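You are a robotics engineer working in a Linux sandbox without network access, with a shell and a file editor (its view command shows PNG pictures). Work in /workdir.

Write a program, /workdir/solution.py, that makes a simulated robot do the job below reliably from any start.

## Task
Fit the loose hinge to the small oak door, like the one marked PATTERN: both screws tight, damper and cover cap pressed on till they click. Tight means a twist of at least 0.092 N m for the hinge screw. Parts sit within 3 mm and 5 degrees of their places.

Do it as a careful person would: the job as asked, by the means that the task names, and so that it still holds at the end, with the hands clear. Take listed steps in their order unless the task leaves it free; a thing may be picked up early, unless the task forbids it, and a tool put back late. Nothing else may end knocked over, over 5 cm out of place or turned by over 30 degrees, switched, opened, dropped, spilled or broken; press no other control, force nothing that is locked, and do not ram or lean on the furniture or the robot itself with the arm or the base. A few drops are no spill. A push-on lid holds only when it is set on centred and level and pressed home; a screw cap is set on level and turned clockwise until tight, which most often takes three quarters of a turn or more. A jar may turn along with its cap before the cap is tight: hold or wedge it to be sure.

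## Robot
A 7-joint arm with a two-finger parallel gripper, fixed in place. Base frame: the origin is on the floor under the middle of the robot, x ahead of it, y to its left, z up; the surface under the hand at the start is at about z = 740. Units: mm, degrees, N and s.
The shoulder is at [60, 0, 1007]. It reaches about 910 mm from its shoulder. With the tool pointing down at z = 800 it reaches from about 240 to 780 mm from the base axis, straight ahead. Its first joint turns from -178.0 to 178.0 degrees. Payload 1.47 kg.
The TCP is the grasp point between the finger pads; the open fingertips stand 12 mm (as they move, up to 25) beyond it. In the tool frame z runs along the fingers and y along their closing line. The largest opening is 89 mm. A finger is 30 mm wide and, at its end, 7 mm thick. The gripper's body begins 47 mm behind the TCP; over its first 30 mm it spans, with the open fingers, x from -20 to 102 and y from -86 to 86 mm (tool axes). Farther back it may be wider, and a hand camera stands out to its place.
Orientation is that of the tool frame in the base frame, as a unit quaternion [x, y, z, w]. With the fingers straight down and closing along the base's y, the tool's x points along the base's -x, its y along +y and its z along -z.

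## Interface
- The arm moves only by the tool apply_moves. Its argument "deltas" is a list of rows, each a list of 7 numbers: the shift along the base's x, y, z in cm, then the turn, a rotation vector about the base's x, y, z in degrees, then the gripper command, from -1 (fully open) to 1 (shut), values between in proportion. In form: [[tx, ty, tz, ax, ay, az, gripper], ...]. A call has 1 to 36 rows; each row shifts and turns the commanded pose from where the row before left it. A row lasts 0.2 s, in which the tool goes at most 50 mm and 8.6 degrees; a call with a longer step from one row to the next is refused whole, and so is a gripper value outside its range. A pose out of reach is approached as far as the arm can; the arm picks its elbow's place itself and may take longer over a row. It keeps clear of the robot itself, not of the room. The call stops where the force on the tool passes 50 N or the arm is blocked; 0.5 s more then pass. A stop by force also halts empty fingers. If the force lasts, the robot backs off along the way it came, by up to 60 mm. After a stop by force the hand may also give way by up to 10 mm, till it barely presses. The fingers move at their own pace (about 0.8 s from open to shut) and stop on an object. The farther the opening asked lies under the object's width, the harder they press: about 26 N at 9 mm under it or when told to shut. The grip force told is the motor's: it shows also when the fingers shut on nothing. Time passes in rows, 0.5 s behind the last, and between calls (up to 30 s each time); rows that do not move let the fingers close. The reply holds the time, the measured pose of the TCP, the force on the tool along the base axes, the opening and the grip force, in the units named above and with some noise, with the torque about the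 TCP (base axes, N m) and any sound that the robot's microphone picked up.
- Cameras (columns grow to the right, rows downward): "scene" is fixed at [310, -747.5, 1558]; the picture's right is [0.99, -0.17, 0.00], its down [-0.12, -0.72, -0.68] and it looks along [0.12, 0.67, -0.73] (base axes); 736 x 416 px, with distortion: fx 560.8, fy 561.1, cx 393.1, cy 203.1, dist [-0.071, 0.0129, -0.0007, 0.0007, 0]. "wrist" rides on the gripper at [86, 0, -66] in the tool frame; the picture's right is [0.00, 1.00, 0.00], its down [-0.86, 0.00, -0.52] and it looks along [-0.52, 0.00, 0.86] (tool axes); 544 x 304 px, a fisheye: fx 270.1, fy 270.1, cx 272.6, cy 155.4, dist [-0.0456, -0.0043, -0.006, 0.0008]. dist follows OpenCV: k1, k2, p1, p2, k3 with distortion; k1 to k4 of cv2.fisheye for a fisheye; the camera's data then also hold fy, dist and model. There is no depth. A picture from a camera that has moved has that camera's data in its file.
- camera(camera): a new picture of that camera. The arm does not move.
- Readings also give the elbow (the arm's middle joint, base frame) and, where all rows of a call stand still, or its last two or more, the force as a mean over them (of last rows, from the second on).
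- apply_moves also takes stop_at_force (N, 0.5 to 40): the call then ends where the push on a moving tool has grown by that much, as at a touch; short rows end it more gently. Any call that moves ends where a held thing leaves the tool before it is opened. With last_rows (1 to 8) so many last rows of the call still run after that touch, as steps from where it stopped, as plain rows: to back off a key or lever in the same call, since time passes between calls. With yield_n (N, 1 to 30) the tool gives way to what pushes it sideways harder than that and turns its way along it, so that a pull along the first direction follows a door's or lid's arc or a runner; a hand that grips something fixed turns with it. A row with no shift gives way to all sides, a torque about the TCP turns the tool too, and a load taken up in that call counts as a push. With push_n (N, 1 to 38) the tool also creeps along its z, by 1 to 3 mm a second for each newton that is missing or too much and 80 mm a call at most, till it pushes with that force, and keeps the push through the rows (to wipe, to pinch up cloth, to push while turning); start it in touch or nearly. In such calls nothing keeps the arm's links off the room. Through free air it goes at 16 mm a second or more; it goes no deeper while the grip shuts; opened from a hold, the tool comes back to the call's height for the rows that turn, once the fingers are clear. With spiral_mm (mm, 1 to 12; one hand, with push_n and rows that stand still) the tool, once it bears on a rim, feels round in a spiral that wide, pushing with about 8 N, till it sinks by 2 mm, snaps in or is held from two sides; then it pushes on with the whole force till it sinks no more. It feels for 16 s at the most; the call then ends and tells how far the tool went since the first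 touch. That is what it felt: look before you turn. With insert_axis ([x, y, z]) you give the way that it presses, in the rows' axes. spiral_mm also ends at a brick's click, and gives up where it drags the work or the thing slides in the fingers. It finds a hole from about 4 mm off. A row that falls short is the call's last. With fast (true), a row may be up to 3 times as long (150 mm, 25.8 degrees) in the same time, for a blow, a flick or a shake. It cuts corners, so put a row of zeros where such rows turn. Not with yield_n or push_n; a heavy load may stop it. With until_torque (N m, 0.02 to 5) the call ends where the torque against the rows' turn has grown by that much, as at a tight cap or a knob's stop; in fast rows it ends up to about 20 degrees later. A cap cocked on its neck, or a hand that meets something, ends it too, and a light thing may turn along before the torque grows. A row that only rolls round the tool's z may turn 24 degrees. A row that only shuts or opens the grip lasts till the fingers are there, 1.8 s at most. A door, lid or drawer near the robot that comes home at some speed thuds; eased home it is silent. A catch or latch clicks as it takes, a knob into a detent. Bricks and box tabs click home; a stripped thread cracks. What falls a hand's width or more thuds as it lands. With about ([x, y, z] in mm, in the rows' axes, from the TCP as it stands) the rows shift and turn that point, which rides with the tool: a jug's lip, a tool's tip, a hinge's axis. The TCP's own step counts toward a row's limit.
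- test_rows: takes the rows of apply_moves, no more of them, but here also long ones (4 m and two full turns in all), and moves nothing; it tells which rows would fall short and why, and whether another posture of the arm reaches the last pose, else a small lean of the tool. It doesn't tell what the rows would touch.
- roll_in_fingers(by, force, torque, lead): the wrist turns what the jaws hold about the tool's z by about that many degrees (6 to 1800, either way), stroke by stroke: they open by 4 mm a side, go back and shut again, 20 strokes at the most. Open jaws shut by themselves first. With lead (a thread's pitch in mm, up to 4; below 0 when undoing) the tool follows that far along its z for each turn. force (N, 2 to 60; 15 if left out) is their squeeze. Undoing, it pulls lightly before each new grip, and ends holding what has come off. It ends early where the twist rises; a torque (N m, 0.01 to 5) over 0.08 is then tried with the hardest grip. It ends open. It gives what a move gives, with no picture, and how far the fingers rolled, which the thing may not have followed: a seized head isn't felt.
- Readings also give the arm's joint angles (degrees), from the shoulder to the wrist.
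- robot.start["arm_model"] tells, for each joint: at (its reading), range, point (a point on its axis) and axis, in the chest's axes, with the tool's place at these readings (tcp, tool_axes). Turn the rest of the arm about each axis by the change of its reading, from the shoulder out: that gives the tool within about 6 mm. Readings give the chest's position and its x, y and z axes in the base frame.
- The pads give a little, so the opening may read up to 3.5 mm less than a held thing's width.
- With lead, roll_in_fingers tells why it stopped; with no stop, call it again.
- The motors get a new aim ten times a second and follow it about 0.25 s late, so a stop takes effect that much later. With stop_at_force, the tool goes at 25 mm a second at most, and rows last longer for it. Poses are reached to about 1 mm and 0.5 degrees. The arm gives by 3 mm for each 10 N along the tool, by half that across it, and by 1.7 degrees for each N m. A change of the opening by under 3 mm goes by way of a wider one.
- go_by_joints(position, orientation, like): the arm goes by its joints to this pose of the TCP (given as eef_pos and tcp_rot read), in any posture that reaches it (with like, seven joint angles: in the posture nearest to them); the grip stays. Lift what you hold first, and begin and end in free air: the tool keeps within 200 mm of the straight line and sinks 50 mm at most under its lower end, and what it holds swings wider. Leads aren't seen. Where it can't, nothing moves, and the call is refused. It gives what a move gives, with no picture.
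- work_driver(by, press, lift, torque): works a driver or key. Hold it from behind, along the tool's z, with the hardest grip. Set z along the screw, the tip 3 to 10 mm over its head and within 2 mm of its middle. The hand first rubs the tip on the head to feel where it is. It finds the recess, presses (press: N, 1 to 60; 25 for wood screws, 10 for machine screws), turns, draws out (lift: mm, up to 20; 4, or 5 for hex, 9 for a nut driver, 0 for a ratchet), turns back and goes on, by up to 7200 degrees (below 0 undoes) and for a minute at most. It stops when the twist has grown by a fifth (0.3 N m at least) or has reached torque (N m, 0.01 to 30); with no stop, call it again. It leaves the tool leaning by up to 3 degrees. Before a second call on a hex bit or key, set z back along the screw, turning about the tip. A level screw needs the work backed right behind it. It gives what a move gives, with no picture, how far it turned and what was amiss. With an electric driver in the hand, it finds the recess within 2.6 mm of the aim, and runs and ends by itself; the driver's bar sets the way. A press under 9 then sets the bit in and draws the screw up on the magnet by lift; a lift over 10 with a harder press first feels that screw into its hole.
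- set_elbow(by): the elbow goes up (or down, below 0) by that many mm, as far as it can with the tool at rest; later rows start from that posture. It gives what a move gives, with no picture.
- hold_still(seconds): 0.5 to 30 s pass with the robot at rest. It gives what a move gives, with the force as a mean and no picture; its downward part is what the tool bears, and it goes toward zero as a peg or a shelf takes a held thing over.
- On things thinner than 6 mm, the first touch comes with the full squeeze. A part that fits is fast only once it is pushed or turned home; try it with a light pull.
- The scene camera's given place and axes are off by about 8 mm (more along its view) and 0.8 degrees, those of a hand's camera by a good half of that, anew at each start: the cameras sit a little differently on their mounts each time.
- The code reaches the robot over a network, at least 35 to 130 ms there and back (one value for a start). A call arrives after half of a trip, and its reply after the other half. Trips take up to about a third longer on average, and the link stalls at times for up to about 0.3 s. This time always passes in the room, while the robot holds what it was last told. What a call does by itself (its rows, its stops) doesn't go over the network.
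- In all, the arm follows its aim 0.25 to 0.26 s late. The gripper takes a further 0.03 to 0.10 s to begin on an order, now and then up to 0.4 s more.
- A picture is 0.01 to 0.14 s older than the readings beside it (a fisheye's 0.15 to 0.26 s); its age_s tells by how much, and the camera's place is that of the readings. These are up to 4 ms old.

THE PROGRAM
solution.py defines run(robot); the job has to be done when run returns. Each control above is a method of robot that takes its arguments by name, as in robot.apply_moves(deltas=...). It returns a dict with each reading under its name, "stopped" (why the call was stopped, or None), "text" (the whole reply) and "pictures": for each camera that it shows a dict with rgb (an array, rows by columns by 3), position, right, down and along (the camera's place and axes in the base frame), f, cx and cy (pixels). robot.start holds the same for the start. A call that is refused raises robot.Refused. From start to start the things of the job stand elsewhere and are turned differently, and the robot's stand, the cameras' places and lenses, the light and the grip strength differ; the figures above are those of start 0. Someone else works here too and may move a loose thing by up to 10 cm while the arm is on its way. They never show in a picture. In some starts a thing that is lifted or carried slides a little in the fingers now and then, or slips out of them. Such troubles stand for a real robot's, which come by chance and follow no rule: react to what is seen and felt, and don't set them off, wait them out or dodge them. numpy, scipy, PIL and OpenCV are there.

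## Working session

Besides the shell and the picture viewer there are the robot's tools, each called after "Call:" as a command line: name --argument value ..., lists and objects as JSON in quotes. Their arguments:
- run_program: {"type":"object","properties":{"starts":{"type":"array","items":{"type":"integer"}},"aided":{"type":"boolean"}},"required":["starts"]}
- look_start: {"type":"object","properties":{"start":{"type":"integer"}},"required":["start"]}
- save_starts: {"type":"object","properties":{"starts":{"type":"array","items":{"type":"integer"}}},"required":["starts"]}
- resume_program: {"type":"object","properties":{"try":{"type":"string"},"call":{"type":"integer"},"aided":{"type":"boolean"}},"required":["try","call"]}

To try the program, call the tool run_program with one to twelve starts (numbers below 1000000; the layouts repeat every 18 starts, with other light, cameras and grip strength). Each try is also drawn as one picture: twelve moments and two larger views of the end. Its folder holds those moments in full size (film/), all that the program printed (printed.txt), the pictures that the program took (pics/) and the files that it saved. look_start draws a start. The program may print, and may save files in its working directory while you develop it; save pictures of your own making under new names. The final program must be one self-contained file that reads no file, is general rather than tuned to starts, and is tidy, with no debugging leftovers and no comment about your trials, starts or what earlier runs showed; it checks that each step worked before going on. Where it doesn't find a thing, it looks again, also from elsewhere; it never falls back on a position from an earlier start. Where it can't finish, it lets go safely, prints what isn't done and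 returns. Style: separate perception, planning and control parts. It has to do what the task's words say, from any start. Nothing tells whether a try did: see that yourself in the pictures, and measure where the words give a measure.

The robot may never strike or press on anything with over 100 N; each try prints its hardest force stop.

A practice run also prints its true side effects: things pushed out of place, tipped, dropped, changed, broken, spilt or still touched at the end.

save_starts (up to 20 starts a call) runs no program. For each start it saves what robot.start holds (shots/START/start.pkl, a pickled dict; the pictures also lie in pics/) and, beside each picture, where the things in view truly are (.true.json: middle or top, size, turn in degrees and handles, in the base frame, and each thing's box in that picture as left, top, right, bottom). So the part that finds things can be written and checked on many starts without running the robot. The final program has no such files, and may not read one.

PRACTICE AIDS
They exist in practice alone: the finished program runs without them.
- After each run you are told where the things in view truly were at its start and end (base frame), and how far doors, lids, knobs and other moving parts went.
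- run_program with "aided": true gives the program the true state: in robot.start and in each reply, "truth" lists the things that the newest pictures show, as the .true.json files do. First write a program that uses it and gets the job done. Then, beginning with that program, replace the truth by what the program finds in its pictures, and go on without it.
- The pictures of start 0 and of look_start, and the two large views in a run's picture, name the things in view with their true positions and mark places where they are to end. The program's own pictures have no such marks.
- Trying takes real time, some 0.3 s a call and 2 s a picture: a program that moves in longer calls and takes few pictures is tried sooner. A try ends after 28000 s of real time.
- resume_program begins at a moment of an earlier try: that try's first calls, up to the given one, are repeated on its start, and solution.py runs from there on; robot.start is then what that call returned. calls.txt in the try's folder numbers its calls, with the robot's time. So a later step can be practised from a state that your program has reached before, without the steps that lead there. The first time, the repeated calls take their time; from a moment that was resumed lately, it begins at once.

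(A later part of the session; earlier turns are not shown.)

```bash
cd /workdir && cat src/20_view.py src/21_parts.py
```

```text
# ======================================================================================================================
# Perception
# ======================================================================================================================

def blur(image, sigma):
    return cv2.GaussianBlur(image, (0, 0), sigma)


def pick(image, pixels):
    """The image's values at pixel positions; zero outside of it."""
    flat = pixels.reshape(-1, 2).astype(np.float32)
    rows = np.pad(flat, ((0, 1024 - len(flat) % 1024), (0, 0))).reshape(-1, 1024, 2)
    values = cv2.remap(image, rows, None, cv2.INTER_LINEAR).reshape(-1, *image.shape[2:])
    return values[:len(flat)].reshape(pixels.shape[:-1] + image.shape[2:])


def doubled(directions):
    """Unit directions in a picture with their angle doubled, which makes opposite ones alike."""
    return np.stack([directions[..., 0] ** 2 - directions[..., 1] ** 2, 2 * directions.prod(-1)], -1)


class Camera:
    """What is learnt about a camera on the way: its true mount, and the tint that it gives the grey table."""

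    def __init__(self):
        self.mount, self.tint = CAMERA_MOUNT, np.zeros(3, np.float32)


class View:
    """A picture with its camera; for the hand's camera also the tool's pose and the finger gap."""

    def __init__(self, picture, camera, tcp=None, gap=None):
        self.rgb, self.camera, self.gap, self.softened = picture["rgb"], camera, gap, {}
        self.focal, self.centre = np.array([picture["f"], picture["fy"]]), np.array([picture["cx"], picture["cy"]])
        self.distortion, self.fisheye = np.array(picture["dist"]), picture["model"] == "fisheye"
        axes = rot(rotvec(np.array([picture["right"], picture["down"], picture["along"]]).T))
        self.tool = pose(picture["position"], axes) @ inverse(CAMERA_MOUNT)
        if tcp is not None:
            self.tool[:3, 3] = tcp

    @property
    def frame(self):
        return self.tool @ self.camera.mount

    @property
    def eye(self):
        return self.frame[:3, 3]

    def pixels(self, points):
        """Where points given in the camera's own frame show."""
        k, sideways = self.distortion, points[..., :2]
        radius = np.hypot(points[..., :1], points[..., 1:2]) + 1e-9
        angle = np.minimum(np.arctan2(radius, points[..., 2:]), 1.3)
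        if self.fisheye:
            ideal = sideways * (angle / radius * np.polyval([*k[::-1], 1], angle ** 2))
        else:
            flat, square = sideways * np.tan(angle) / radius, np.tan(angle) ** 2
            ideal = flat * (np.polyval([k[4], k[1], k[0], 1], square) + 2 * flat @ k[[3, 2], None]) + square * k[[3, 2]]
        return ideal * self.focal + self.centre

    def project(self, points):
        return self.pixels(apply(inverse(self.frame), points))

    def rays(self, pixels):
        """The directions in which the hand's camera sees these pixels."""
        flat = cv2.fisheye.undistortPoints(((pixels - self.centre) / self.focal)[None], np.eye(3), self.distortion)[0]
        return np.c_[flat, np.ones(len(flat))] @ self.frame[:3, :3].T

    def sample(self, image, points):
        return pick(image, self.project(points))

    def scale(self, point):
        """Pixels per mm at a point."""
        return self.focal[0] / norm(point - self.eye)

    @cached_property
    def open(self):
        """1 where the room shows, 0 on the fingers and beyond the lens."""
        mask = np.full(self.rgb.shape[:2], not self.fisheye, np.uint8)
        if self.fisheye:
            cv2.circle(mask, np.rint(self.centre).astype(int), int(0.99 * self.focal[0]), 1, -1)
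            for box in finger_boxes(self.gap):
                corners = self.pixels(apply(inverse(self.camera.mount), box_points(box, 15)))
                cv2.fillConvexPoly(mask, cv2.convexHull(np.rint(corners).astype(np.int32)), 0)
        return cv2.erode(mask, np.ones((3, 3)), borderValue=0).astype(np.float32)

    @cached_property
    def colours(self):
        """Logarithmic brightness, yellowness and redness."""
        red, green, blue = np.log(blur(self.rgb.astype(np.float32), 0.6) + 12).transpose(2, 0, 1)
        return np.dstack([(red + green + blue) / 3, green - blue, red - green])

    @property
    def true_colours(self):
        return self.colours - self.camera.tint

    @cached_property
    def edges(self):
        """The doubled direction across the edge at each pixel, scaled by how much it stands out from its neighbours."""
        along_x, along_y = (cv2.Scharr(self.colours, -1, *order, scale=1 / 32) for order in ((1, 0), (0, 1)))
        strength = (along_x ** 2 + along_y ** 2).sum(2)
        field = np.dstack([(along_x ** 2 - along_y ** 2).sum(2), 2 * (along_x * along_y).sum(2)])
        return field * (self.open / np.sqrt((strength + 2e-4) * (blur(strength, 2.5) + 4e-4)))[..., None]

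    def soft_edges(self, sigma):
        sigma = round(2 * sigma) / 2
        if sigma not in self.softened:
            self.softened[sigma] = blur(self.edges, sigma) * (1 + sigma ** 2) ** 0.5 if sigma else self.edges
        return self.softened[sigma]


def nudge(frame, step, anchor):
    """The frame shifted by step[:3] and turned by step[3:6], along the anchor's axes and about its origin."""
    return anchor @ pose(step[:3], rot(step[3:6])) @ inverse(anchor) @ frame


def traced(shape, frame, view):
    """The shape's edge points in sight, their pixels and the directions across the edges in the picture."""
    points, directions = shape.outline(apply(inverse(frame), view.eye))
    pixels = view.project(apply(frame, points))
    across = unit(view.project(apply(frame, points + 0.1 * directions)) - pixels) @ [[0, 1], [-1, 0]]
    shown = pick(view.open, pixels) > 0.5
    return points[shown], pixels[shown], across[shown]


def edge_scores(shape, frames, views, slack=0.0):
    """How well the shape's edges match the pictures, for frames that lie near each other; slack is in mm."""
    frames = np.asarray(frames)
    middle, total, count = frames[len(frames) // 2], np.zeros(len(frames)), 20
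    for view in views:
        points, _, across = traced(shape, middle, view)
        field = view.soft_edges(slack * view.scale(middle[:3, 3]))
        seen = inverse(view.frame) @ frames
        pixels = view.pixels(points @ seen[:, :3, :3].transpose(0, 2, 1) + seen[:, None, :3, 3])
        total += np.einsum("fpk,pk->f", pick(field, pixels), doubled(across))
        count += len(points)
    return total / count


def match_edges(shape, frame, view, reach):
    """For each edge point, the picture's edge within about reach pixels: points, normals, line offsets and weights."""
    points, pixels, across = traced(shape, frame, view)
    steps = np.arange(-2 * reach - 1, 2 * reach + 1.1, 0.5)
    profile = np.einsum("psk,pk->ps", pick(view.edges, pixels[:, None] + steps[:, None] * across[:, None]), doubled(across))
    before, here, after = profile[:, :-4], profile[:, 2:-2], profile[:, 4:]
    peaks = np.minimum(here, 1.2) * (here >= np.maximum(profile[:, 1:-3], profile[:, 3:-1])) * (here > 0.15)
    best = np.arange(len(points)), np.argmax(peaks * np.exp(-0.5 * (steps[2:-2] / reach) ** 2), 1)
    between = np.clip((after - before) / np.maximum(4 * here - 2 * after - 2 * before, 1e-3), -0.5, 0.5)
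    return points, across, (pixels * across).sum(1) + steps[2:-2][best[1]] + between[best], peaks[best]


def align(shape, frame, views, spread, reaches=(4, 3, 2, 1.5, 1, 1), anchor=None, mount_spread=np.zeros(6)):
    """Pull the shape's edges onto those in the pictures, and return its frame.

    The spreads say how far the frame (see nudge) and the camera's mount may be off; the camera takes the better mount.
    """
    anchor = pose(apply(frame, shape.middle)) if anchor is None else anchor
    spread = np.r_[spread, mount_spread]
    free, step = np.flatnonzero(spread), np.zeros(12)

    def seen_as(view, step):
        return nudge(nudge(frame, step, anchor), step[6:], view.frame)

    def errors(step):
        return np.concatenate([(view.project(apply(seen_as(view, step), points)) * across).sum(1) - offsets
                               for view, (points, across, offsets, _) in zip(views, matches)])

    for reach in reaches:
        matches = [match_edges(shape, seen_as(view, step), view, reach) for view in views]
        trust, error = np.concatenate([match[3] for match in matches]), errors(step)
        slopes = np.stack([(errors(step + 0.01 * np.eye(12)[k]) - error) / 0.01 for k in free], 1)
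        change = np.zeros(len(free))
        for _ in range(4):
            weighted = slopes.T * trust / (1 + ((error + slopes @ change) / (0.6 * reach)) ** 2) / 2
            change = -np.linalg.solve(weighted @ slopes + np.diag(spread[free] ** -2.0),
                                      weighted @ error + step[free] / spread[free] ** 2)
        step[free] += change
    views[0].camera.mount = views[0].camera.mount @ inverse(pose(step[6:9], rot(step[9:])))
    return nudge(frame, step, anchor)


def guess_jig(views):
    """The two likeliest frames of the jig, from the colours of its pine frame and its oak door seen from above."""
    cell, half, centre = 6.0, 56, np.array([30.0, 95, 0])
    ground = lattice(*[np.arange(-1200, 1200, cell)] * 2, [TABLE_HEIGHT + 22])[:, :, 0]
    tints, cover = 0, 0.3
    for view in views:
        shown = view.sample(view.open, ground)
        tint = view.sample(blur(view.colours, 1), ground)[..., 1:] * (shown[..., None] * np.float32([1, 1.5]))
        tints += np.clip(tint - blur(tint, 12) * (shown / (blur(shown, 12) + 1e-3))[..., None], -0.25, 0.25)
        cover += shown[..., None]
    x, y = np.moveaxis(lattice(*[np.arange(-half, half + 1) * cell] * 2) + centre[:2], -1, 0)
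    template = np.zeros((*x.shape, 2), np.float32)
    for box in JIG.boxes[::-1]:
        template[(x > box[0]) & (x < box[1]) & (y > box[2]) & (y < box[3])] = (0.35, 0.5) if box is JIG.boxes[0] else (0.55, 0.35)
    template = blur(template, 0.8) - blur(template, 5)
    found = []
    for heading in range(0, 360, 4):
        turned = cv2.warpAffine(template, cv2.getRotationMatrix2D((half, half), heading, 1), x.shape)
        _, score, _, (column, row) = cv2.minMaxLoc(cv2.matchTemplate(tints / cover, turned, cv2.TM_CCORR))
        place = shift(*ground[row + half, column + half, :2], TABLE_HEIGHT)
        found.append((score, place @ turn(z=heading) @ pose(-centre)))
    frames = [frame for _, frame in sorted(found, key=score_of, reverse=True)]
    return frames[0], next(frame for frame in frames if angle_between(frame[:3, 0], frames[0][:3, 0]) > 25)


def find_jig(views):
    """The jig's frame, the correction of the camera's mount, and how well the edges match with both."""
    results = []
    for guess in guess_jig(views):
        frames = [nudge(guess, (x, y, 0, 0, 0, heading), guess @ pose(JIG.middle))
                  for x, y, heading in itertools.product(range(-15, 16, 5), range(-15, 16, 5), (-3, -1.5, 0, 1.5, 3))]
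        results += zip(edge_scores(JIG, frames, views, slack=4), frames)
    return calibrate(max(results, key=score_of)[1], views, (8, 6, 4, 3, 2, 1.5, 1))


def calibrate(jig, views, reaches):
    """Fit the jig's frame and the camera's mount together; the camera takes the new mount."""
    jig = align(JIG, jig, views, (10, 10, 5, 0, 0, 3), reaches, mount_spread=(5, 5, 8, 1, 1, 1))
    return jig, edge_scores(JIG, [jig], views)[0]


def disc(radius, thickness=-1):
    size = int(np.ceil(radius))
    return cv2.circle(np.zeros((2 * size + 1,) * 2, np.uint8), (size, size), int(round(radius)), 1, thickness)


def brass_cue(colours, scale):
    """A small yellow spot with grey all round it: the adjusting screw on the hinge's arm."""
    yellow = blur(colours[..., 1], 0.8 * scale)
    return (yellow - cv2.dilate(yellow, disc(6.5 * scale, 1))) / 0.12


def blue_cue(colours, scale):
    return blur(np.clip((-colours[..., 1] - colours[..., 2] - 0.2) / 0.25, 0, 1), 6 * scale)


def patches(image, length):
    """What is left of the image without all that runs on straight for the given length."""
    size, background = int(length / 2), 0
    for angle in np.radians(np.arange(0, 180, 15)):
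        end = np.rint(size * np.array([np.cos(angle), np.sin(angle)])).astype(int)
        bar = cv2.line(np.zeros((2 * size + 1,) * 2, np.uint8), size - end, size + end, 1)
        background = np.maximum(background, cv2.morphologyEx(image, cv2.MORPH_OPEN, bar))
    return np.maximum(image - background, 0)


def greyness(colours):
    return np.clip((0.25 - norm(colours[..., 1:])) / 0.1, 0, 1)


def dark_cue(colours, scale):
    """A grey patch of the cap's size that is darker than the surface round it."""
    dark = patches(6 - blur(colours[..., 0], scale), 52 * scale)
    return 1.5 * blur(np.minimum(dark / 0.3, 1) * greyness(colours), 7 * scale)


def glint_cue(colours, scale):
    """A small patch of fine grey detail."""
    detail = blur(norm(colours - blur(colours, 1.5 * scale)), 1.5 * scale)
    return blur(np.clip((patches(detail, 26 * scale) - 0.005) / 0.04, 0, 1.5) * greyness(colours), 2.5 * scale)


def spot(views, cue, heights, plausible):
    """Points that stand out by the cue in several views, best first, with their votes."""
    maps, points = [], []
    for view in views:
        scale = view.focal[0] * -view.frame[2, 2] / (view.eye[2] - heights[0] - 10)
        response = (cue(view.true_colours, scale) * view.open).astype(np.float32)
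        rows, columns = np.nonzero((response == cv2.dilate(response, np.ones((9, 9)))) & (response > 0.1))
        best = np.argsort(-response[rows, columns])[:60]
        rays = view.rays(np.vstack([np.c_[columns[best], rows[best]], view.centre]))
        points.append(view.eye + rays[:, None] * ((heights - view.eye[2]) / rays[:, 2:])[..., None])
        maps.append(np.clip(response, 0, 1))
    points = np.concatenate(points).reshape(-1, 3)
    points = points[plausible(points)]
    weights = np.array([view.sample(view.open, points) * view.scale(points) ** 2 for view in views])
    weights /= weights.max(0) + 1e-9
    values = np.sqrt([view.sample(response, points) for view, response in zip(views, maps)])
    votes = ((weights * values).sum(0) / np.maximum(weights.sum(0) + 0.2, 2)) ** 2
    found = []
    while len(found) < 8 and votes.max(initial=0) > 0.06:
        found.append((points[votes.argmax()], votes.max()))
        votes[norm((points - found[-1][0])[:, :2]) < 14] = 0
    return found


def table_tint(views, jig):
    """The tint that the bare table has in these pictures."""
    points = apply(jig, box_points((-250, 300, -100, 400, 0, 0), 20))
    points = points[Terrain(jig).above(points, 30) > -1]
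    tints = np.concatenate([view.sample(view.colours, points)[view.sample(view.open, points) == 1] for view in views])
    return np.median(tints, 0) * np.float32([0, 1, 1])


def best_views(views, point, terrain, count=5):
    """The nearest views that have the point in sight."""
    clear = [view for view in views if view.sample(view.open, point) > 0.5
             and terrain.above(line(point + 5 * Z, view.eye, 4)).min() > 0]
    return sorted(clear, key=lambda view: -view.scale(point))[:count]


def best_of(shape, groups, views, slack, spread):
    """Align the best frames out of groups of similar ones; returns the best score and its frame."""
    scores = [edge_scores(shape, frames, views, slack) for frames in groups]
    results = []
    for index in np.argsort([-score.max() for score in scores])[:4]:
        frame = align(shape, groups[index][scores[index].argmax()], views, spread, np.linspace(1 + 2 * slack, 1, 5))
        results.append((edge_scores(shape, [frame], views)[0], frame))
    return max(results, key=score_of)


def fit_hinge(views, brass, _floor):
    """The hinge's score and frame, given the place of its brass screw."""
    leans = [turn(z=yaw) @ turn(y=pitch) @ turn(x=roll) @ shift(50, 0, -21.4)
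             for yaw in (-4, 0, 4) for pitch in (10, 0, -8, -16, -26) for roll in range(-36, 37, 12)]
    groups = [pose(brass) @ turn(z=heading) @ np.array(leans) for heading in range(0, 360, 12)]
    return best_of(HINGE, groups, views, 1.2, (3, 3, 3, 10, 10, 5))


def resting(shape, rest):
    """The frame of a shape that rests, turned by rest, on the plane z = 0 with its middle over the origin."""
    return shift(*-apply(rest, shape.middle)[:2], -apply(rest, shape.cloud())[:, 2].min()) @ rest


def level_shifts(radius, step):
    return np.array([pose(offset) for offset in box_points((-radius, radius) * 2 + (0, 0), step)[::2]])


def fit_clip(shape, radius, views, point, floor):
    """The score and frame of the damper or cap that rests on a level floor within radius of the point."""
    feet = level_shifts(radius, radius / 7) @ shift(*point[:2], floor)
    rests = [resting(shape, rest) for rest in RESTS[shape]]
    groups = [feet @ turn(z=heading) @ rest for rest in rests for heading in range(0, 360, 10)]
    return best_of(shape, groups, views, radius / 14, (3, 3, 0, 0, 0, 10))


SCREW_CORE = np.concatenate([circle(Z, radius, 2)[0] + height * Z for height, radius in (
    (-13.5, 1.8), (-11, 1.8), (-8.5, 1.8), (-6, 1.8), (-3.5, 1.8), (-1, 3.9), (0, 3.9), (1, 3.7), (1.5, 2))])


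def screw_scorer(views, point):
    """Scores frames near the point by their edges and by the shine of bare metal, which a shadow lacks."""
    shines = []
    for view in views:
        bright = cv2.morphologyEx(view.colours[..., 0], cv2.MORPH_TOPHAT, disc(5 * view.scale(point)))
        shines.append(np.clip((bright - 0.03) / 0.2, 0, 1) * greyness(view.true_colours) * view.open)

    def scores(frames, slack=0.3):
        cores = np.array([apply(frame, SCREW_CORE) for frame in frames])
        shine = np.mean([view.sample(image, cores).mean(1) for view, image in zip(views, shines)], 0)
        return edge_scores(SCREW, frames, views, slack) + shine

    return scores


def fit_screw(views, point, floor):
    """The score and frame of a screw that stands or lies on a level floor near the point."""
    scores, feet = screw_scorer(views, point), level_shifts(8.5, 1.4) @ shift(*point[:2], floor)

    def best(frames):
        return max(zip(scores(frames), frames), key=score_of)

    def polished(frame):
        anchor = pose(apply(frame, SCREW.middle))
        return best(np.concatenate([level_shifts(1.2, 0.35) @ anchor @ turn(z=yaw) @ inverse(anchor) @ frame
                                    for yaw in (-6, -3, 0, 3, 6)]))

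    standing = best(feet @ resting(SCREW, turn()))
    lying = max((best(feet @ turn(z=heading) @ resting(SCREW, SCREW_LYING)) for heading in range(0, 360, 10)), key=score_of)
    return max(polished(standing[1]), polished(lying[1]), key=score_of)
```

```bash
cd /workdir && cat src/22_scene.py src/23_hold.py src/30_kin.py src/31_plan.py src/32_grips.py
```

```text
@dataclass(eq=False)
class Thing:
    """A loose thing: how it is recognised, how wide it is between the pads, and where it is (None if not known)."""
    shape: Shape
    width: float
    cue: Callable = None
    cue_heights: tuple = ()
    fit: Callable = None
    sure: float = 0.0
    frame: np.ndarray = None

    @property
    def middle(self):
        return apply(self.frame, self.shape.middle)

    @property
    def upright(self):
        return self.frame[2, 2] > 0.6


class Scene:
    """What is known of the table: the jig and the loose things."""

    def __init__(self, jig):
        self.jig = jig
        self.hinge = Thing(HINGE, 18, brass_cue, (5, 45), fit_hinge, 1.2)
        self.damper = Thing(DAMPER, 24, blue_cue, (8, 20), partial(fit_clip, DAMPER, 14), 1.2)
        self.cap = Thing(CAP, 24, dark_cue, (4, 14), partial(fit_clip, CAP, 21), 1.25)
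        self.screws = [Thing(SCREW, 9, glint_cue, (2, 14), fit_screw, 1.4) for _ in SCREW_PLACES]
        self.parts = [self.hinge, self.damper, self.cap, *self.screws]
        self.driver = Thing(DRIVER, 27, frame=jig @ DRIVER_PLACE)

    def terrain(self, without=None):
        pattern = self.jig @ PATTERN_PLACE
        placed = [(HINGE, pattern), (DAMPER, pattern @ DAMPER_PLACE), (CAP, pattern @ CAP_PLACE)]
        placed += [(thing.shape, thing.frame) for thing in (*self.parts, self.driver) if thing is not without]
        return Terrain(self.jig, [apply(frame, shape.cloud()) for shape, frame in placed if frame is not None])

    def sightings(self, thing, views):
        """Points where these views may show the thing, best first, with their votes."""
        bare, known, (low, high) = Terrain(self.jig), self.terrain(thing), thing.cue_heights

        def plausible(points):
            x, y, _ = apply(inverse(self.jig), points).T
            height = bare.above(points)
            return ((TABLE[0] < x) & (x < TABLE[1]) & (TABLE[2] < y) & (y < TABLE[3]) & (low <= height) & (height <= high)
                    & (known.above(points, 5) == bare.above(points, 5)))

        return spot(views, thing.cue, self.jig[2, 3] + np.arange(low, high + 40, 2.0), plausible)

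    def recognise(self, thing, views, point):
        """The best score and frame for the thing at a point where it was sighted."""
        views = best_views(views, point, self.terrain(thing))
        return thing.fit(views, point, point[2] - Terrain(self.jig).above(point)) if views else (0, None)

    def examine(self, thing, views, near):
        """The evidence that close views give for the thing near a point, and its frame."""
        for point, vote in self.sightings(thing, views):
            if norm((point - near)[:2]) < 25:
                score, frame = self.recognise(thing, views, point)
                return score + vote, frame
        return 0, None

    def shows(self, thing, view):
        return edge_scores(thing.shape, level_shifts(1, 0.5) @ thing.frame, [view], 0.3).max() > 0.2


def fit_hold(shape, hold, view):
    return hold


# ======================================================================================================================
# Planning
# ======================================================================================================================

class Kinematics:
    """Elbow-up postures of the arm, from the joint axes that the robot reports."""

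    def __init__(self, start):
        model, chest = start["arm_model"], np.array(start["chest position"])
        self.home = np.array(model["at"])
        self.limits = np.array(model["range"]) + [6, -6]
        self.points = np.array(model["point"]) + chest
        self.axes = unit(np.array(model["axis"]))
        self.tool = pose(np.array(model["tcp"]) + chest, rot(rotvec(np.array(model["tool_axes"]).T)))
        self.shoulder = self.points[0]

    def azimuth(self, position):
        return bearing(np.asarray(position) - self.shoulder)

    def radius(self, position):
        return norm((position - self.shoulder)[..., :2])

    def easier(self, position):
        """The level direction in which a place gets easier to reach."""
        return rot(self.azimuth(position) * Z) @ X * np.sign(480 - self.radius(position))

    def forward(self, angles):
        """For each posture, the tool's pose and a point on and the direction of each joint's axis."""
        frames, points, axes = np.tile(np.eye(4), (len(angles), 1, 1)), [], []
        for point, axis, change in zip(self.points, self.axes, (angles - self.home).T):
            points.append(frames[:, :3, :3] @ point + frames[:, :3, 3])
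            axes.append(frames[:, :3, :3] @ axis)
            frames[:, :3, :3] = frames[:, :3, :3] @ rot(change[:, None] * axis)
            frames[:, :3, 3] = points[-1] - frames[:, :3, :3] @ point
        return frames @ self.tool, np.stack(points, 1), np.stack(axes, 1)

    def forearm(self, angles):
        """For each posture, points on the underside of the wrist and forearm."""
        points = self.forward(angles)[1]
        underside = np.vstack([circle(Z, 60, 30)[0] - 35 * Z, circle(Z, 28, 30)[0][::2] - 65 * Z])
        return (np.linspace(points[:, 4], points[:, 3], 8, axis=1)[:, :5, None] + underside).reshape(len(angles), -1, 3)

    def solve(self, tools, like=None):
        """Joint angles for each tool pose, and whether they reach it."""
        tools = np.asarray(tools)
        angles = np.tile([0.0, 20, 0, 100, 0, 60, 0] if like is None else like, (len(tools), 1))
        if like is None:
            angles[:, 0] = self.azimuth(tools[:, :3, 3] - 200 * tools[:, :3, 2])
            angles[:, 6] = wrap(angles[:, 0] - heading_of(tools))
        freedom, unsolved = np.array([1, 1, 0.4, 1, 1, 1, 1]), np.ones(len(tools), bool)
        for _ in range(50):
            now, points, axes = self.forward(angles[unsolved])
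            error = np.c_[(tools[unsolved, :3, 3] - now[:, :3, 3]) / 300,
                          np.radians(rotvec(tools[unsolved, :3, :3] @ now[:, :3, :3].transpose(0, 2, 1)))]
            jacobian = np.concatenate([np.cross(axes, now[:, None, :3, 3] - points) / 300, axes], 2) * freedom[:, None]
            pull = np.linalg.solve(jacobian.transpose(0, 2, 1) @ jacobian + 2e-3 * np.eye(6), error[..., None])
            step = np.degrees(jacobian @ pull)[..., 0] * freedom
            step /= np.maximum(1, np.abs(step).max(1, keepdims=True) / 20)
            angles[unsolved] = np.clip(angles[unsolved] + step, *self.limits.T)
            unsolved[unsolved] = np.abs(error).max(1) > 1e-3
            if not unsolved.any():
                break
        stretch = norm(self.forward(angles)[1][:, 4] - self.shoulder)
        full = norm(self.points[3] - self.shoulder) + norm(self.points[4] - self.points[3])
        return angles, ~unsolved & (stretch < full - 6)

    def within_reach(self, tool):
        """The pose, drawn in or pushed out as far as the arm needs."""
        tools = np.array([pose(way * self.easier(tool[:3, 3])) @ tool for way in range(0, 200, 6)])
        return tools[self.solve(tools)[1].argmax()]


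class Terrain:
    """How high things stand over each spot of the table. What clears it also clears it anywhere straight above."""
    CELL, SIZE = 1.5, 1000

    def __init__(self, jig, clouds=()):
        self.to_jig = inverse(jig)
        self.heights = np.zeros((self.SIZE, self.SIZE), np.float32)
        for x0, x1, y0, y1, _, top in JIG.boxes + KEEP_OUT:
            (i0, i1), (j0, j1) = self._cells(np.array([[x0, y0], [x1, y1]]))
            patch = self.heights[i0:i1 + 1, j0:j1 + 1]
            np.maximum(patch, top, out=patch)
        for cloud in clouds:
            points = apply(self.to_jig, cloud)
            np.maximum.at(self.heights, self._cells(points), points[:, 2])
        self.widened = {0: self.heights}

    def _cells(self, points):
        cells = np.clip(np.rint(points[..., :2] / self.CELL).astype(int) + self.SIZE // 2, 0, self.SIZE - 1)
        return cells[..., 0], cells[..., 1]

    def above(self, points, margin=0):
        """How far the points are above all that stands within margin of them."""
        if margin not in self.widened:
            width = 2 * int(np.ceil(margin / self.CELL)) + 1
            self.widened[margin] = cv2.dilate(self.heights, cv2.getStructuringElement(cv2.MORPH_ELLIPSE, (width, width)))
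        points = apply(self.to_jig, points)
        return points[..., 2] - self.widened[margin][self._cells(points)]

    def clearance(self, frames, points, margin):
        """For each frame, the least height over the terrain of points that ride with it."""
        return np.array([self.above(apply(frame, points), margin).min() for frame in frames])


HOVER = 32


@dataclass(frozen=True, eq=False)
class Grip:
    """A way to hold a thing: the tool's pose in the thing's frame, the spare opening to come with, and a cost."""
    hold: np.ndarray
    spare: float
    cost: float
    hover: float = HOVER


def pinch(heading, pitch):
    """The tool's pose for closed fingers whose lowest corner is at z = 0, their pads' lower part round the z axis."""
    side, inset = (1 if pitch >= 0 else -1), 15 - abs(pitch) / 3
    return turn(z=heading) @ pose(-side * inset * X, hand_down(0, pitch)) @ shift(15 * side, 0, -fingertip(0))


def pinches(spots, headings, pitches, spares):
    """Grips at spots (x, z of the fingers' lowest corner, cost); upright ones and wide openings cost least."""
    return [Grip(shift(x, 0, z) @ pinch(heading, pitch), spare, cost + abs(pitch) + spares[0] - spare)
            for (x, z, cost), heading, pitch, spare in itertools.product(spots, headings, pitches, spares)]


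def askew(grips):
    """Grips that leave it to the closing fingers to line the thing up."""
    tips = shift(z=fingertip(0))
    return [replace(grip, cost=grip.cost + 2 * abs(roll) + abs(yaw),
                    hold=shift(z=abs(roll) / 4) @ grip.hold @ tips @ turn(x=roll) @ turn(z=yaw) @ inverse(tips))
            for grip in grips for roll in (0, 12, -12, 24, -24) for yaw in (0, 25, -25)]


def lined_up(hold, shape):
    """The hold after the pads have centred the thing and turned it flat against them."""
    held = inverse(hold)
    if shape.boxes:
        across = max(np.vstack([held[:3, :3].T, -held[:3, :3].T]), key=lambda axis: axis[1])
    else:
        across = unit(Y - held[1, 2] * held[:3, 2])
    swing = unit(np.cross(across, Y)) * angle_between(across, Y)
    held = nudge(held, (0, 0, 0, *swing), shift(z=fingertip(0) - 6))
    return inverse(shift(y=-apply(held, shape.middle)[1]) @ held)


def backed_off(tool, height):
    """The pose from which the fingers come down on a thing: above, but with no shift along their closing line."""
    return pose(height * unit(Z - tool[2, 1] * tool[:3, 1])) @ tool


def in_rest(rest, grips):
    """Grips that were laid out level round a thing that rests turned."""
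    return [replace(grip, hold=inverse(rest) @ grip.hold) for grip in grips]


PITCHES = (0, 10, -10, 20, -20, 30, -30, 42, -42)
GRIPS = {
    HINGE: pinches([(x, z, abs(x + 42) / 2 + 2 * abs(z - 6)) for x in (-35, -42, -50, -60, -70, -80) for z in (2, 6, 9, 12)],
                   (0, 180), PITCHES, (16, 8)),
    DAMPER: pinches([(0, 3, 0), (0, 9, 6), (-8, 3, 8), (8, 3, 8)], (0, 180), PITCHES, (16, 8)),
    CAP: pinches([(0, 2, 0), (0, 5, 6), (-10, 2, 8), (10, 2, 8)], (0, 180), PITCHES, (16, 8)),
    SCREW: (pinches([(0, -4, 0)], range(0, 360, 15), (0,), (12, 7))
            + pinches([(0, -7, 10)], range(0, 360, 15), PITCHES[1:], (12, 7))),
    DRIVER: [Grip(pose(130 * Z, hand_down(22.5 + heading, pitch)) @ shift(z=-10), 18, pitch, 66)
             for heading in range(0, 360, 45) for pitch in range(0, 66, 5)]}
# Taken from behind with the hand nearly level, a lying screw points along the fingers and can be stood on its tip.
RAISING_GRIPS = in_rest(SCREW_LYING, pinches([(2.7, -4.5, 0)], (180,), (60,), (12, 7)))
LYING_GRIPS = in_rest(SCREW_LYING, pinches([(0, -4.5, 0), (-9, -4.5, 5), (9, -4.5, 5)], (0, 180), (0,), (12, 7))
                      + pinches([(0, -4.5, 0)], (0, 180), (42, -42), (12, 7)))


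def makeshift_grips(thing):
    """Sets of grips with which to move a thing to a better place, the best set first."""
    if thing.shape is SCREW and not thing.upright:
        yield RAISING_GRIPS
        grips = LYING_GRIPS
    else:
        grips = GRIPS[thing.shape]
    yield grips
    yield askew(grips)
```

```bash
cd /workdir && cat src/33_planner.py src/40_arm.py src/41_worker.py
```

```text
def viewing_pose(target, reach, side, tilt, heading):
    """The tool pose that puts the camera at reach from the target, tilted from straight above towards side."""
    rotation = rot(tilt * rot(side * Z) @ Y) @ hand_down(heading, CAMERA_TILT)
    return pose(target - rotation @ apply(CAMERA_MOUNT, reach * Z), rotation)


def between(first, last, count):
    """Poses evenly spaced on the straight way from first to last; first is left out."""
    swing = rotvec(last[:3, :3] @ first[:3, :3].T)
    return [pose(first[:3, 3] + part * (last - first)[:3, 3], rot(part * swing) @ first[:3, :3])
            for part in np.arange(1, count + 1) / count]


class Planner:
    """Chooses views, ways, grips and strokes for one state of the table."""

    def __init__(self, kinematics, terrain):
        self.kinematics, self.terrain = kinematics, terrain

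    def reaches(self, tools):
        angles, reached = self.kinematics.solve(tools)
        return reached & (self.terrain.above(self.kinematics.forearm(angles), 12).min(1) > 0)

    def free(self, tools, gap, margin=1.5):
        """Which of the poses the arm can take with the hand clear of everything."""
        free = self.terrain.clearance(tools, hand_points(gap), margin) > 0
        if free.any():
            free[free] = self.reaches(np.asarray(tools)[free])
        return free

    def views(self, target, reach, count, twist=0):
        """Tool poses that see the target from directions as different as the arm and the surroundings allow."""
        sights = [(0, 0)] + [(side + twist, tilt) for tilt in (18, 36) for side in range(0, 360, 30)]
        options = list(itertools.product((0, 60, 130), sights, np.arange(-120, 121, 40) + twist))
        for way in range(0, 400, 40):
            aim, azimuth = target + way * self.kinematics.easier(target), self.kinematics.azimuth(target)
            tools = np.array([viewing_pose(aim, reach + more, azimuth + side, tilt, azimuth + heading)
                              for more, (side, tilt), heading in options])
            lean = angle_between(tools[:, :3, 2], -Z)
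            cost = lean / 6 + [more / 5 + abs(heading) / 30 for more, _, heading in options]
            usable = (lean < 48) & (self.terrain.clearance(tools, hand_points(FULL_GAP), 12) > 15)
            usable[usable] = self.free(tools[usable], FULL_GAP)
            if usable.any():
                break
        else:
            return []
        tools, eyes = tools[usable], (tools[usable] @ CAMERA_MOUNT)[:, :3, 3]
        hidden = self.terrain.above(np.linspace(target, eyes, 60)[3:]).min(0) < 0
        cost, directions = cost[usable] + 60 * hidden, unit(eyes - target)
        chosen = [np.argmin(cost + angle_between(directions, Z))]
        while len(chosen) < count:
            apart = np.min([angle_between(directions, directions[index]) for index in chosen], 0)
            chosen.append(np.argmin(cost - apart))
        return list(tools[chosen[::-1]])

    def route(self, angles, start, end, points):
        """The tool's poses in the lowest clear swing by the joints from over start to over end, and the last posture."""
        def clear(tools, margin):
            return self.terrain.clearance(tools, points, margin).min() > margin

        for rise in range(0, 400, 25):
            level = min(start[2, 3], end[2, 3]) + rise
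            tops = [tool if tool[2, 3] >= level else self.kinematics.within_reach(shift(z=level - tool[2, 3]) @ tool)
                    for tool in (start, end)]
            postures = np.linspace(self.kinematics.solve(tops[:1], angles)[0][0], self.kinematics.solve(tops[1:])[0][0], 40)
            swing = [tops[0], *self.kinematics.forward(postures[2:-2])[0], tops[1]]
            slanted = [between(tool, top, 10) for tool, top in zip((start, end), tops) if norm((top - tool)[:2, 3]) > 1]
            if (clear(swing, 12) and all(clear(tools, 0) for tools in slanted)
                    and self.terrain.above(self.kinematics.forearm(postures), 12).min() > 0):
                return swing, postures[-1]
        raise Trouble("there is no clear way for the arm")

    def grips(self, thing, grips):
        """Those of the grips that can be taken on the thing where it is, best first."""
        tools = thing.frame @ np.array([grip.hold for grip in grips])
        points = {spare: np.vstack([hand_points(thing.width + part * spare) for part in (0, 1)])
                  for spare in {grip.spare for grip in grips}}
        tight = np.array([[self.terrain.clearance([tool], points[grip.spare], margin)[0] <= 0 for margin in (1.5, 4.5, 12)]
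                          for tool, grip in zip(tools, grips)])
        cost = (tight @ [0, 12, 4] + [grip.cost for grip in grips] + angle_between(tools[:, :3, 2], -Z) / 5
                + np.abs(wrap(heading_of(tools) - self.kinematics.azimuth(thing.middle))) / 30)
        order = [index for index in np.argsort(cost) if not tight[index, 0]]
        for at in range(0, len(order), 60):
            batch = order[at:at + 60]
            hovers = [backed_off(tools[index], grips[index].hover) for index in batch]
            yield from (grips[index] for index in np.compress(self.reaches(tools[batch]) & self.reaches(hovers), batch))

    def stroke(self, frame, hold, gap):
        """The longest run of clockwise turns about the frame's z that the hand can make with this hold."""
        turns = self.kinematics.azimuth(frame[:3, 3]) - heading_of(frame @ hold) + np.arange(150, -151, -7.5)
        tools = np.array([frame @ turn(z=angle) @ hold for angle in turns])
        free = self.free(tools, gap) & self.reaches(shift(z=15) @ tools)
        free[1:] &= np.abs(np.diff(self.kinematics.solve(tools)[0], axis=0)).max(1) < 45
        runs = [list(run) for usable, run in itertools.groupby(range(len(turns)), lambda index: free[index]) if usable]
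        return turns[max(runs, key=len, default=[])]

    def parking(self, thing, hold):
        """A frame on free table, upright if the hold allows, from which the thing can be taken well; or None."""
        x0, x1, _, y1 = TABLE
        spots = apply(inverse(self.terrain.to_jig), box_points((x0 + 70, x1 - 70, -170, y1 - 70, 0, 0), 25))
        room = np.ptp(thing.shape.cloud(8), axis=0).max() / 2 + 25
        around = np.concatenate([circle(Z, radius, 15)[0] for radius in line(5, room, 15)])
        spots = spots[self.terrain.above(spots[:, None] + around, 12).min(1) > -1]
        awkward = np.maximum(np.abs(self.kinematics.radius(spots) - 520) - 70, 0)
        spots = spots[np.argsort(norm(spots - thing.middle) + 5 * awkward)]
        for rest, spot in itertools.product(RESTS[thing.shape], spots[:40:4]):
            inwards = pose(spot) @ turn(z=self.kinematics.azimuth(spot) + 180)
            frames = np.array([inwards @ turn(z=angle) @ resting(thing.shape, rest)
                               for angle in sorted(range(-180, 180, 30), key=abs)])
            for frame in frames[self.free(shift(z=2) @ frames @ hold, thing.width + 10)]:
                parked = replace(thing, frame=frame)
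                if next(self.grips(parked, next(makeshift_grips(parked))), None):
                    return frame
        return None


# ======================================================================================================================
# Control
# ======================================================================================================================

class Dropped(Trouble):
    """The held thing has left the fingers."""


class Arm:
    """Moves the hand, and keeps track of the pose and the opening that it was last told."""

    def __init__(self, robot):
        self.robot, self.reading, self.camera = robot, robot.start, Camera()
        self.aim, self.opening = self.tool, FULL_GAP

    @property
    def tool(self):
        return pose(self.reading["eef_pos"], Rotation.from_quat(self.reading["tcp_rot"]).as_matrix())

    @property
    def gap(self):
        return self.reading["finger_gap"]

    @property
    def clicked(self):
        return any(sound in self.reading.get("heard", "") for sound in ("snap", "click"))

    def _row(self, first, last):
        return [*((last - first)[:3, 3] / 10).tolist(), *rotvec(last[:3, :3] @ first[:3, :3].T).tolist(),
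                float(np.clip(1 - 2 * self.opening / FULL_GAP, -1, 1))]

    def _take(self, reply, poses, guarded=False):
        """Take in the reply to a move through the poses; True where it went to its end."""
        self.reading, stopped = reply, reply["stopped"]
        if not stopped and "out of reach" not in reply["text"]:
            self.aim = poses[-1]
            return True
        tool = self.tool
        passed = [self.aim] + [step for pair in zip([self.aim, *poses], poses) for step in between(*pair, 6)]
        nearest = min(passed, key=lambda step: distance(step, tool) + 40 * np.linalg.norm((step - tool)[:3, :3]))
        self.aim = nearest if "the row's line" in (stopped or "") else tool
        if "left the tool" in (stopped or ""):
            raise Dropped("it slipped out of the fingers")
        if not (stopped and guarded):
            raise Trouble(f"the arm did not get there ({stopped or 'out of reach'})")
        return False

    def move(self, *path, step=45, swing=8.4, rest=0, **guard):
        """Go through the poses in rows of at most step mm and swing degrees; False where the guard ended it early."""
        poses = []
        for first, last in zip([self.aim, *path], path):
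            count = max(distance(first, last) / step, norm(rotvec(last[:3, :3] @ first[:3, :3].T)) / swing)
            poses += between(first, last, int(np.ceil(count - 1e-3)))
        poses += [path[-1]] * rest
        for at in range(0, len(poses), 36):
            part = poses[at:at + 36]
            rows = [self._row(*pair) for pair in zip([self.aim, *part], part)]
            if not self._take(self.robot.apply_moves(deltas=rows, **guard), part, bool(guard)):
                return False
        return True

    def swing(self, path, posture):
        """Go to the path's end by the joints, or along the path where that is refused."""
        try:
            self._take(self.robot.go_by_joints(position=path[-1][:3, 3].tolist(), like=posture.tolist(),
                                               orientation=Rotation.from_matrix(path[-1][:3, :3]).as_quat().tolist()), path)
        except self.robot.Refused:
            self.move(*path[::3], path[-1])

    def lift(self, height, **options):
        return self.move(shift(z=height) @ self.aim, **options)

    def touch(self, depth, force=4):
        """Go down slowly by at most depth; True at a touch."""
        return not self.lift(-depth, step=1, stop_at_force=force)

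    def grip(self, opening):
        if opening != self.opening:
            self.opening = opening
            self.move(self.aim, rest=1)

    def look(self):
        self.move(self.aim, rest=1)
        return View(self.robot.camera(camera="wrist")["pictures"]["wrist"], self.camera, self.reading["eef_pos"], self.gap)

    def overview(self):
        return View(self.robot.camera(camera="scene")["pictures"]["scene"], Camera())


SURVEY_SPOTS = ((-190, -170), (-190, 90), (-190, 330), (20, 350), (220, 320), (220, 60), (90, -170))
SEARCH = [np.zeros(3)] * 2 + [radius * rot(angle * Z) @ X for radius in (1, 2, 3) for angle in (0, 180, 90, 270, 45, 225, 135, 315)]


class Worker:
    """Looks for things, picks them up, carries them and puts them down."""

    def __init__(self, robot):
        self.arm, self.kinematics = Arm(robot), Kinematics(robot.start)
        self.scene = self.held = self.hold = None
        self.failed_grips = set()

    def planner(self, without=None):
        return Planner(self.kinematics, self.scene.terrain(without or self.held))

    def travel(self, tool):
        points = hand_points(round(self.arm.gap))
        if self.held:
            points = np.vstack([points, apply(inverse(self.hold), self.held.shape.cloud(8))])
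        swing, posture = self.planner().route(self.arm.reading["joint angles"], self.arm.aim, tool, points)
        self.arm.move(swing[0])
        self.arm.swing(swing, posture)
        self.arm.move(tool)

    def look_at(self, point, reach, count, twist=0):
        views = []
        for tool in self.planner().views(point, reach, count, twist):
            self.travel(tool)
            self.arm.grip(FULL_GAP)
            views.append(self.arm.look())
        return views

    def survey(self, twist=0):
        return [view for x, y in SURVEY_SPOTS for view in self.look_at(apply(self.scene.jig, (x, y, 25)), 290, 1, twist)]

    def get_bearings(self):
        """Find the jig, calibrate the hand's camera on it, and see roughly where the parts are."""
        views = []
        for attempt in range(4):
            self.scene = Scene(guess_jig([self.arm.overview(), *views])[attempt % 2])
            self.arm.camera.mount = CAMERA_MOUNT
            views = self.look_at(apply(self.scene.jig, (20, 70, 45)), 340, 4, 10 * attempt)
            jig, score = find_jig(views) if views else (None, 0)
            if score > 0.7:
                break
        else:
            raise Trouble("the door in its jig was not found")
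        self.scene = Scene(jig)
        views += self.survey()
        self.arm.camera.tint = table_tint(views, jig)
        close = self.look_at(apply(jig, (-10, 20, 33)), 170, 3)
        self.scene = Scene(calibrate(jig, views + close, (3, 2, 1.5, 1, 1))[0])
        for thing in self.scene.parts:
            for point, _ in self.scene.sightings(thing, views)[:1]:
                thing.frame = self.scene.recognise(thing, views, point)[1]

    def leads(self, thing):
        """Points at which to look for the thing: where it was last seen, round about there, then all over the table."""
        if thing.frame is not None:
            yield thing.middle
            around = self.look_at(thing.middle, 300, 4)
            yield from (point for point, _ in self.scene.sightings(thing, around)[:3])
        for twist in (0, 20):
            views = self.look_at(apply(self.scene.jig, (20, 70, 45)), 300, 3, twist) + self.survey(twist)
            yield from (point for point, _ in self.scene.sightings(thing, views)[:5])

    def locate(self, thing):
        """Measure in close views where the thing is."""
        best = (0, None)
        for point in self.leads(thing):
            views = self.look_at(point, 185 if thing is self.scene.hinge else 160, 3)
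            best = max(best, self.scene.examine(thing, views, point), key=score_of)
            if best[0] > thing.sure:
                break
        if best[0] < 0.75 * thing.sure:
            raise Trouble(f"the {thing.shape.name} was not found")
        thing.frame = best[1]

    def choose(self, thing, grips, suits=lambda hold: True):
        """The best grip that has not failed yet and whose hold suits what is to follow, or None."""
        possible = self.planner(thing).grips(thing, grips)
        return next((grip for grip in possible if grip not in self.failed_grips and suits(grip.hold)), None)

    def pick(self, thing, grip):
        arm, tool = self.arm, thing.frame @ grip.hold
        arm.grip(thing.width + grip.spare)
        self.travel(backed_off(tool, grip.hover))
        if not self.scene.shows(thing, arm.look()):
            raise Trouble(f"the {thing.shape.name} is no longer where it was")
        if self.planner(thing).terrain.clearance([tool], hand_points(thing.width), 0)[0] < 1:
            arm.move(shift(z=3) @ tool, step=4, stop_at_force=6) and arm.touch(6, 3)
        else:
            arm.move(tool, step=4, stop_at_force=6)
        if distance(arm.tool, tool) < 4:
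            arm.grip(0)
        if abs(arm.gap - thing.width) > 2:
            self.failed_grips.add(grip)
            raise Trouble(f"the fingers did not get hold of the {thing.shape.name}")
        self.held, self.hold = thing, lined_up(inverse(thing.frame) @ arm.tool, thing.shape)
        arm.lift(grip.hover, step=8)

    def fetch(self, thing, suits):
        """Pick a part up with a hold that suits what is to follow; where none can be had, move it to a better place first."""
        for _ in range(5):
            self.locate(thing)
            if thing.upright and (grip := self.choose(thing, GRIPS[thing.shape], suits)):
                return self.pick(thing, grip)
            planner = self.planner(thing)
            for grips in makeshift_grips(thing):
                if grip := self.choose(thing, grips, lambda hold: planner.parking(thing, lined_up(hold, thing.shape)) is not None):
                    self.pick(thing, grip)
                    self.park()
                    break
        raise Trouble(f"the {thing.shape.name} cannot be gripped where it is")

    def park(self):
        frame = self.planner().parking(self.held, self.hold)
        if frame is None:
            raise Trouble(f"there is no place to put the {self.held.shape.name} down")
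        self.bring(shift(z=25) @ frame)
        self.lower(frame, 6, 3)
        self.release()

    def release(self, spare=10, hover=HOVER):
        self.held.frame = self.arm.tool @ inverse(self.hold)
        self.arm.grip(self.arm.gap + spare)
        self.held = self.hold = None
        self.arm.move(backed_off(self.arm.aim, hover))

    def bring(self, frame):
        """Carry the held thing to a frame, and see there how it sits in the fingers."""
        self.travel(frame @ self.hold)
        self.hold = fit_hold(self.held.shape, self.hold, self.arm.look())

    def lower(self, frame, start, force):
        """Lower the held thing from start mm over a frame until it bears; returns how far above the frame it stopped."""
        goal = frame @ self.hold
        self.arm.lift(max(0, goal[2, 3] + start - self.arm.aim[2, 3]))
        self.arm.move(shift(z=start) @ goal, step=10)
        self.arm.touch(start + 3 + force / 3, force)
        return self.arm.tool[2, 3] - goal[2, 3]

    def insert(self, frame, start, force, slack):
        """Lower the held thing into a frame; where it stops short by more than slack, try again a little aside."""
        for offset in SEARCH:
            if self.lower(frame @ pose(offset), start, force) < slack:
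                return
        raise Trouble(f"the {self.held.shape.name} does not go in")

    def recover(self):
        raise
```

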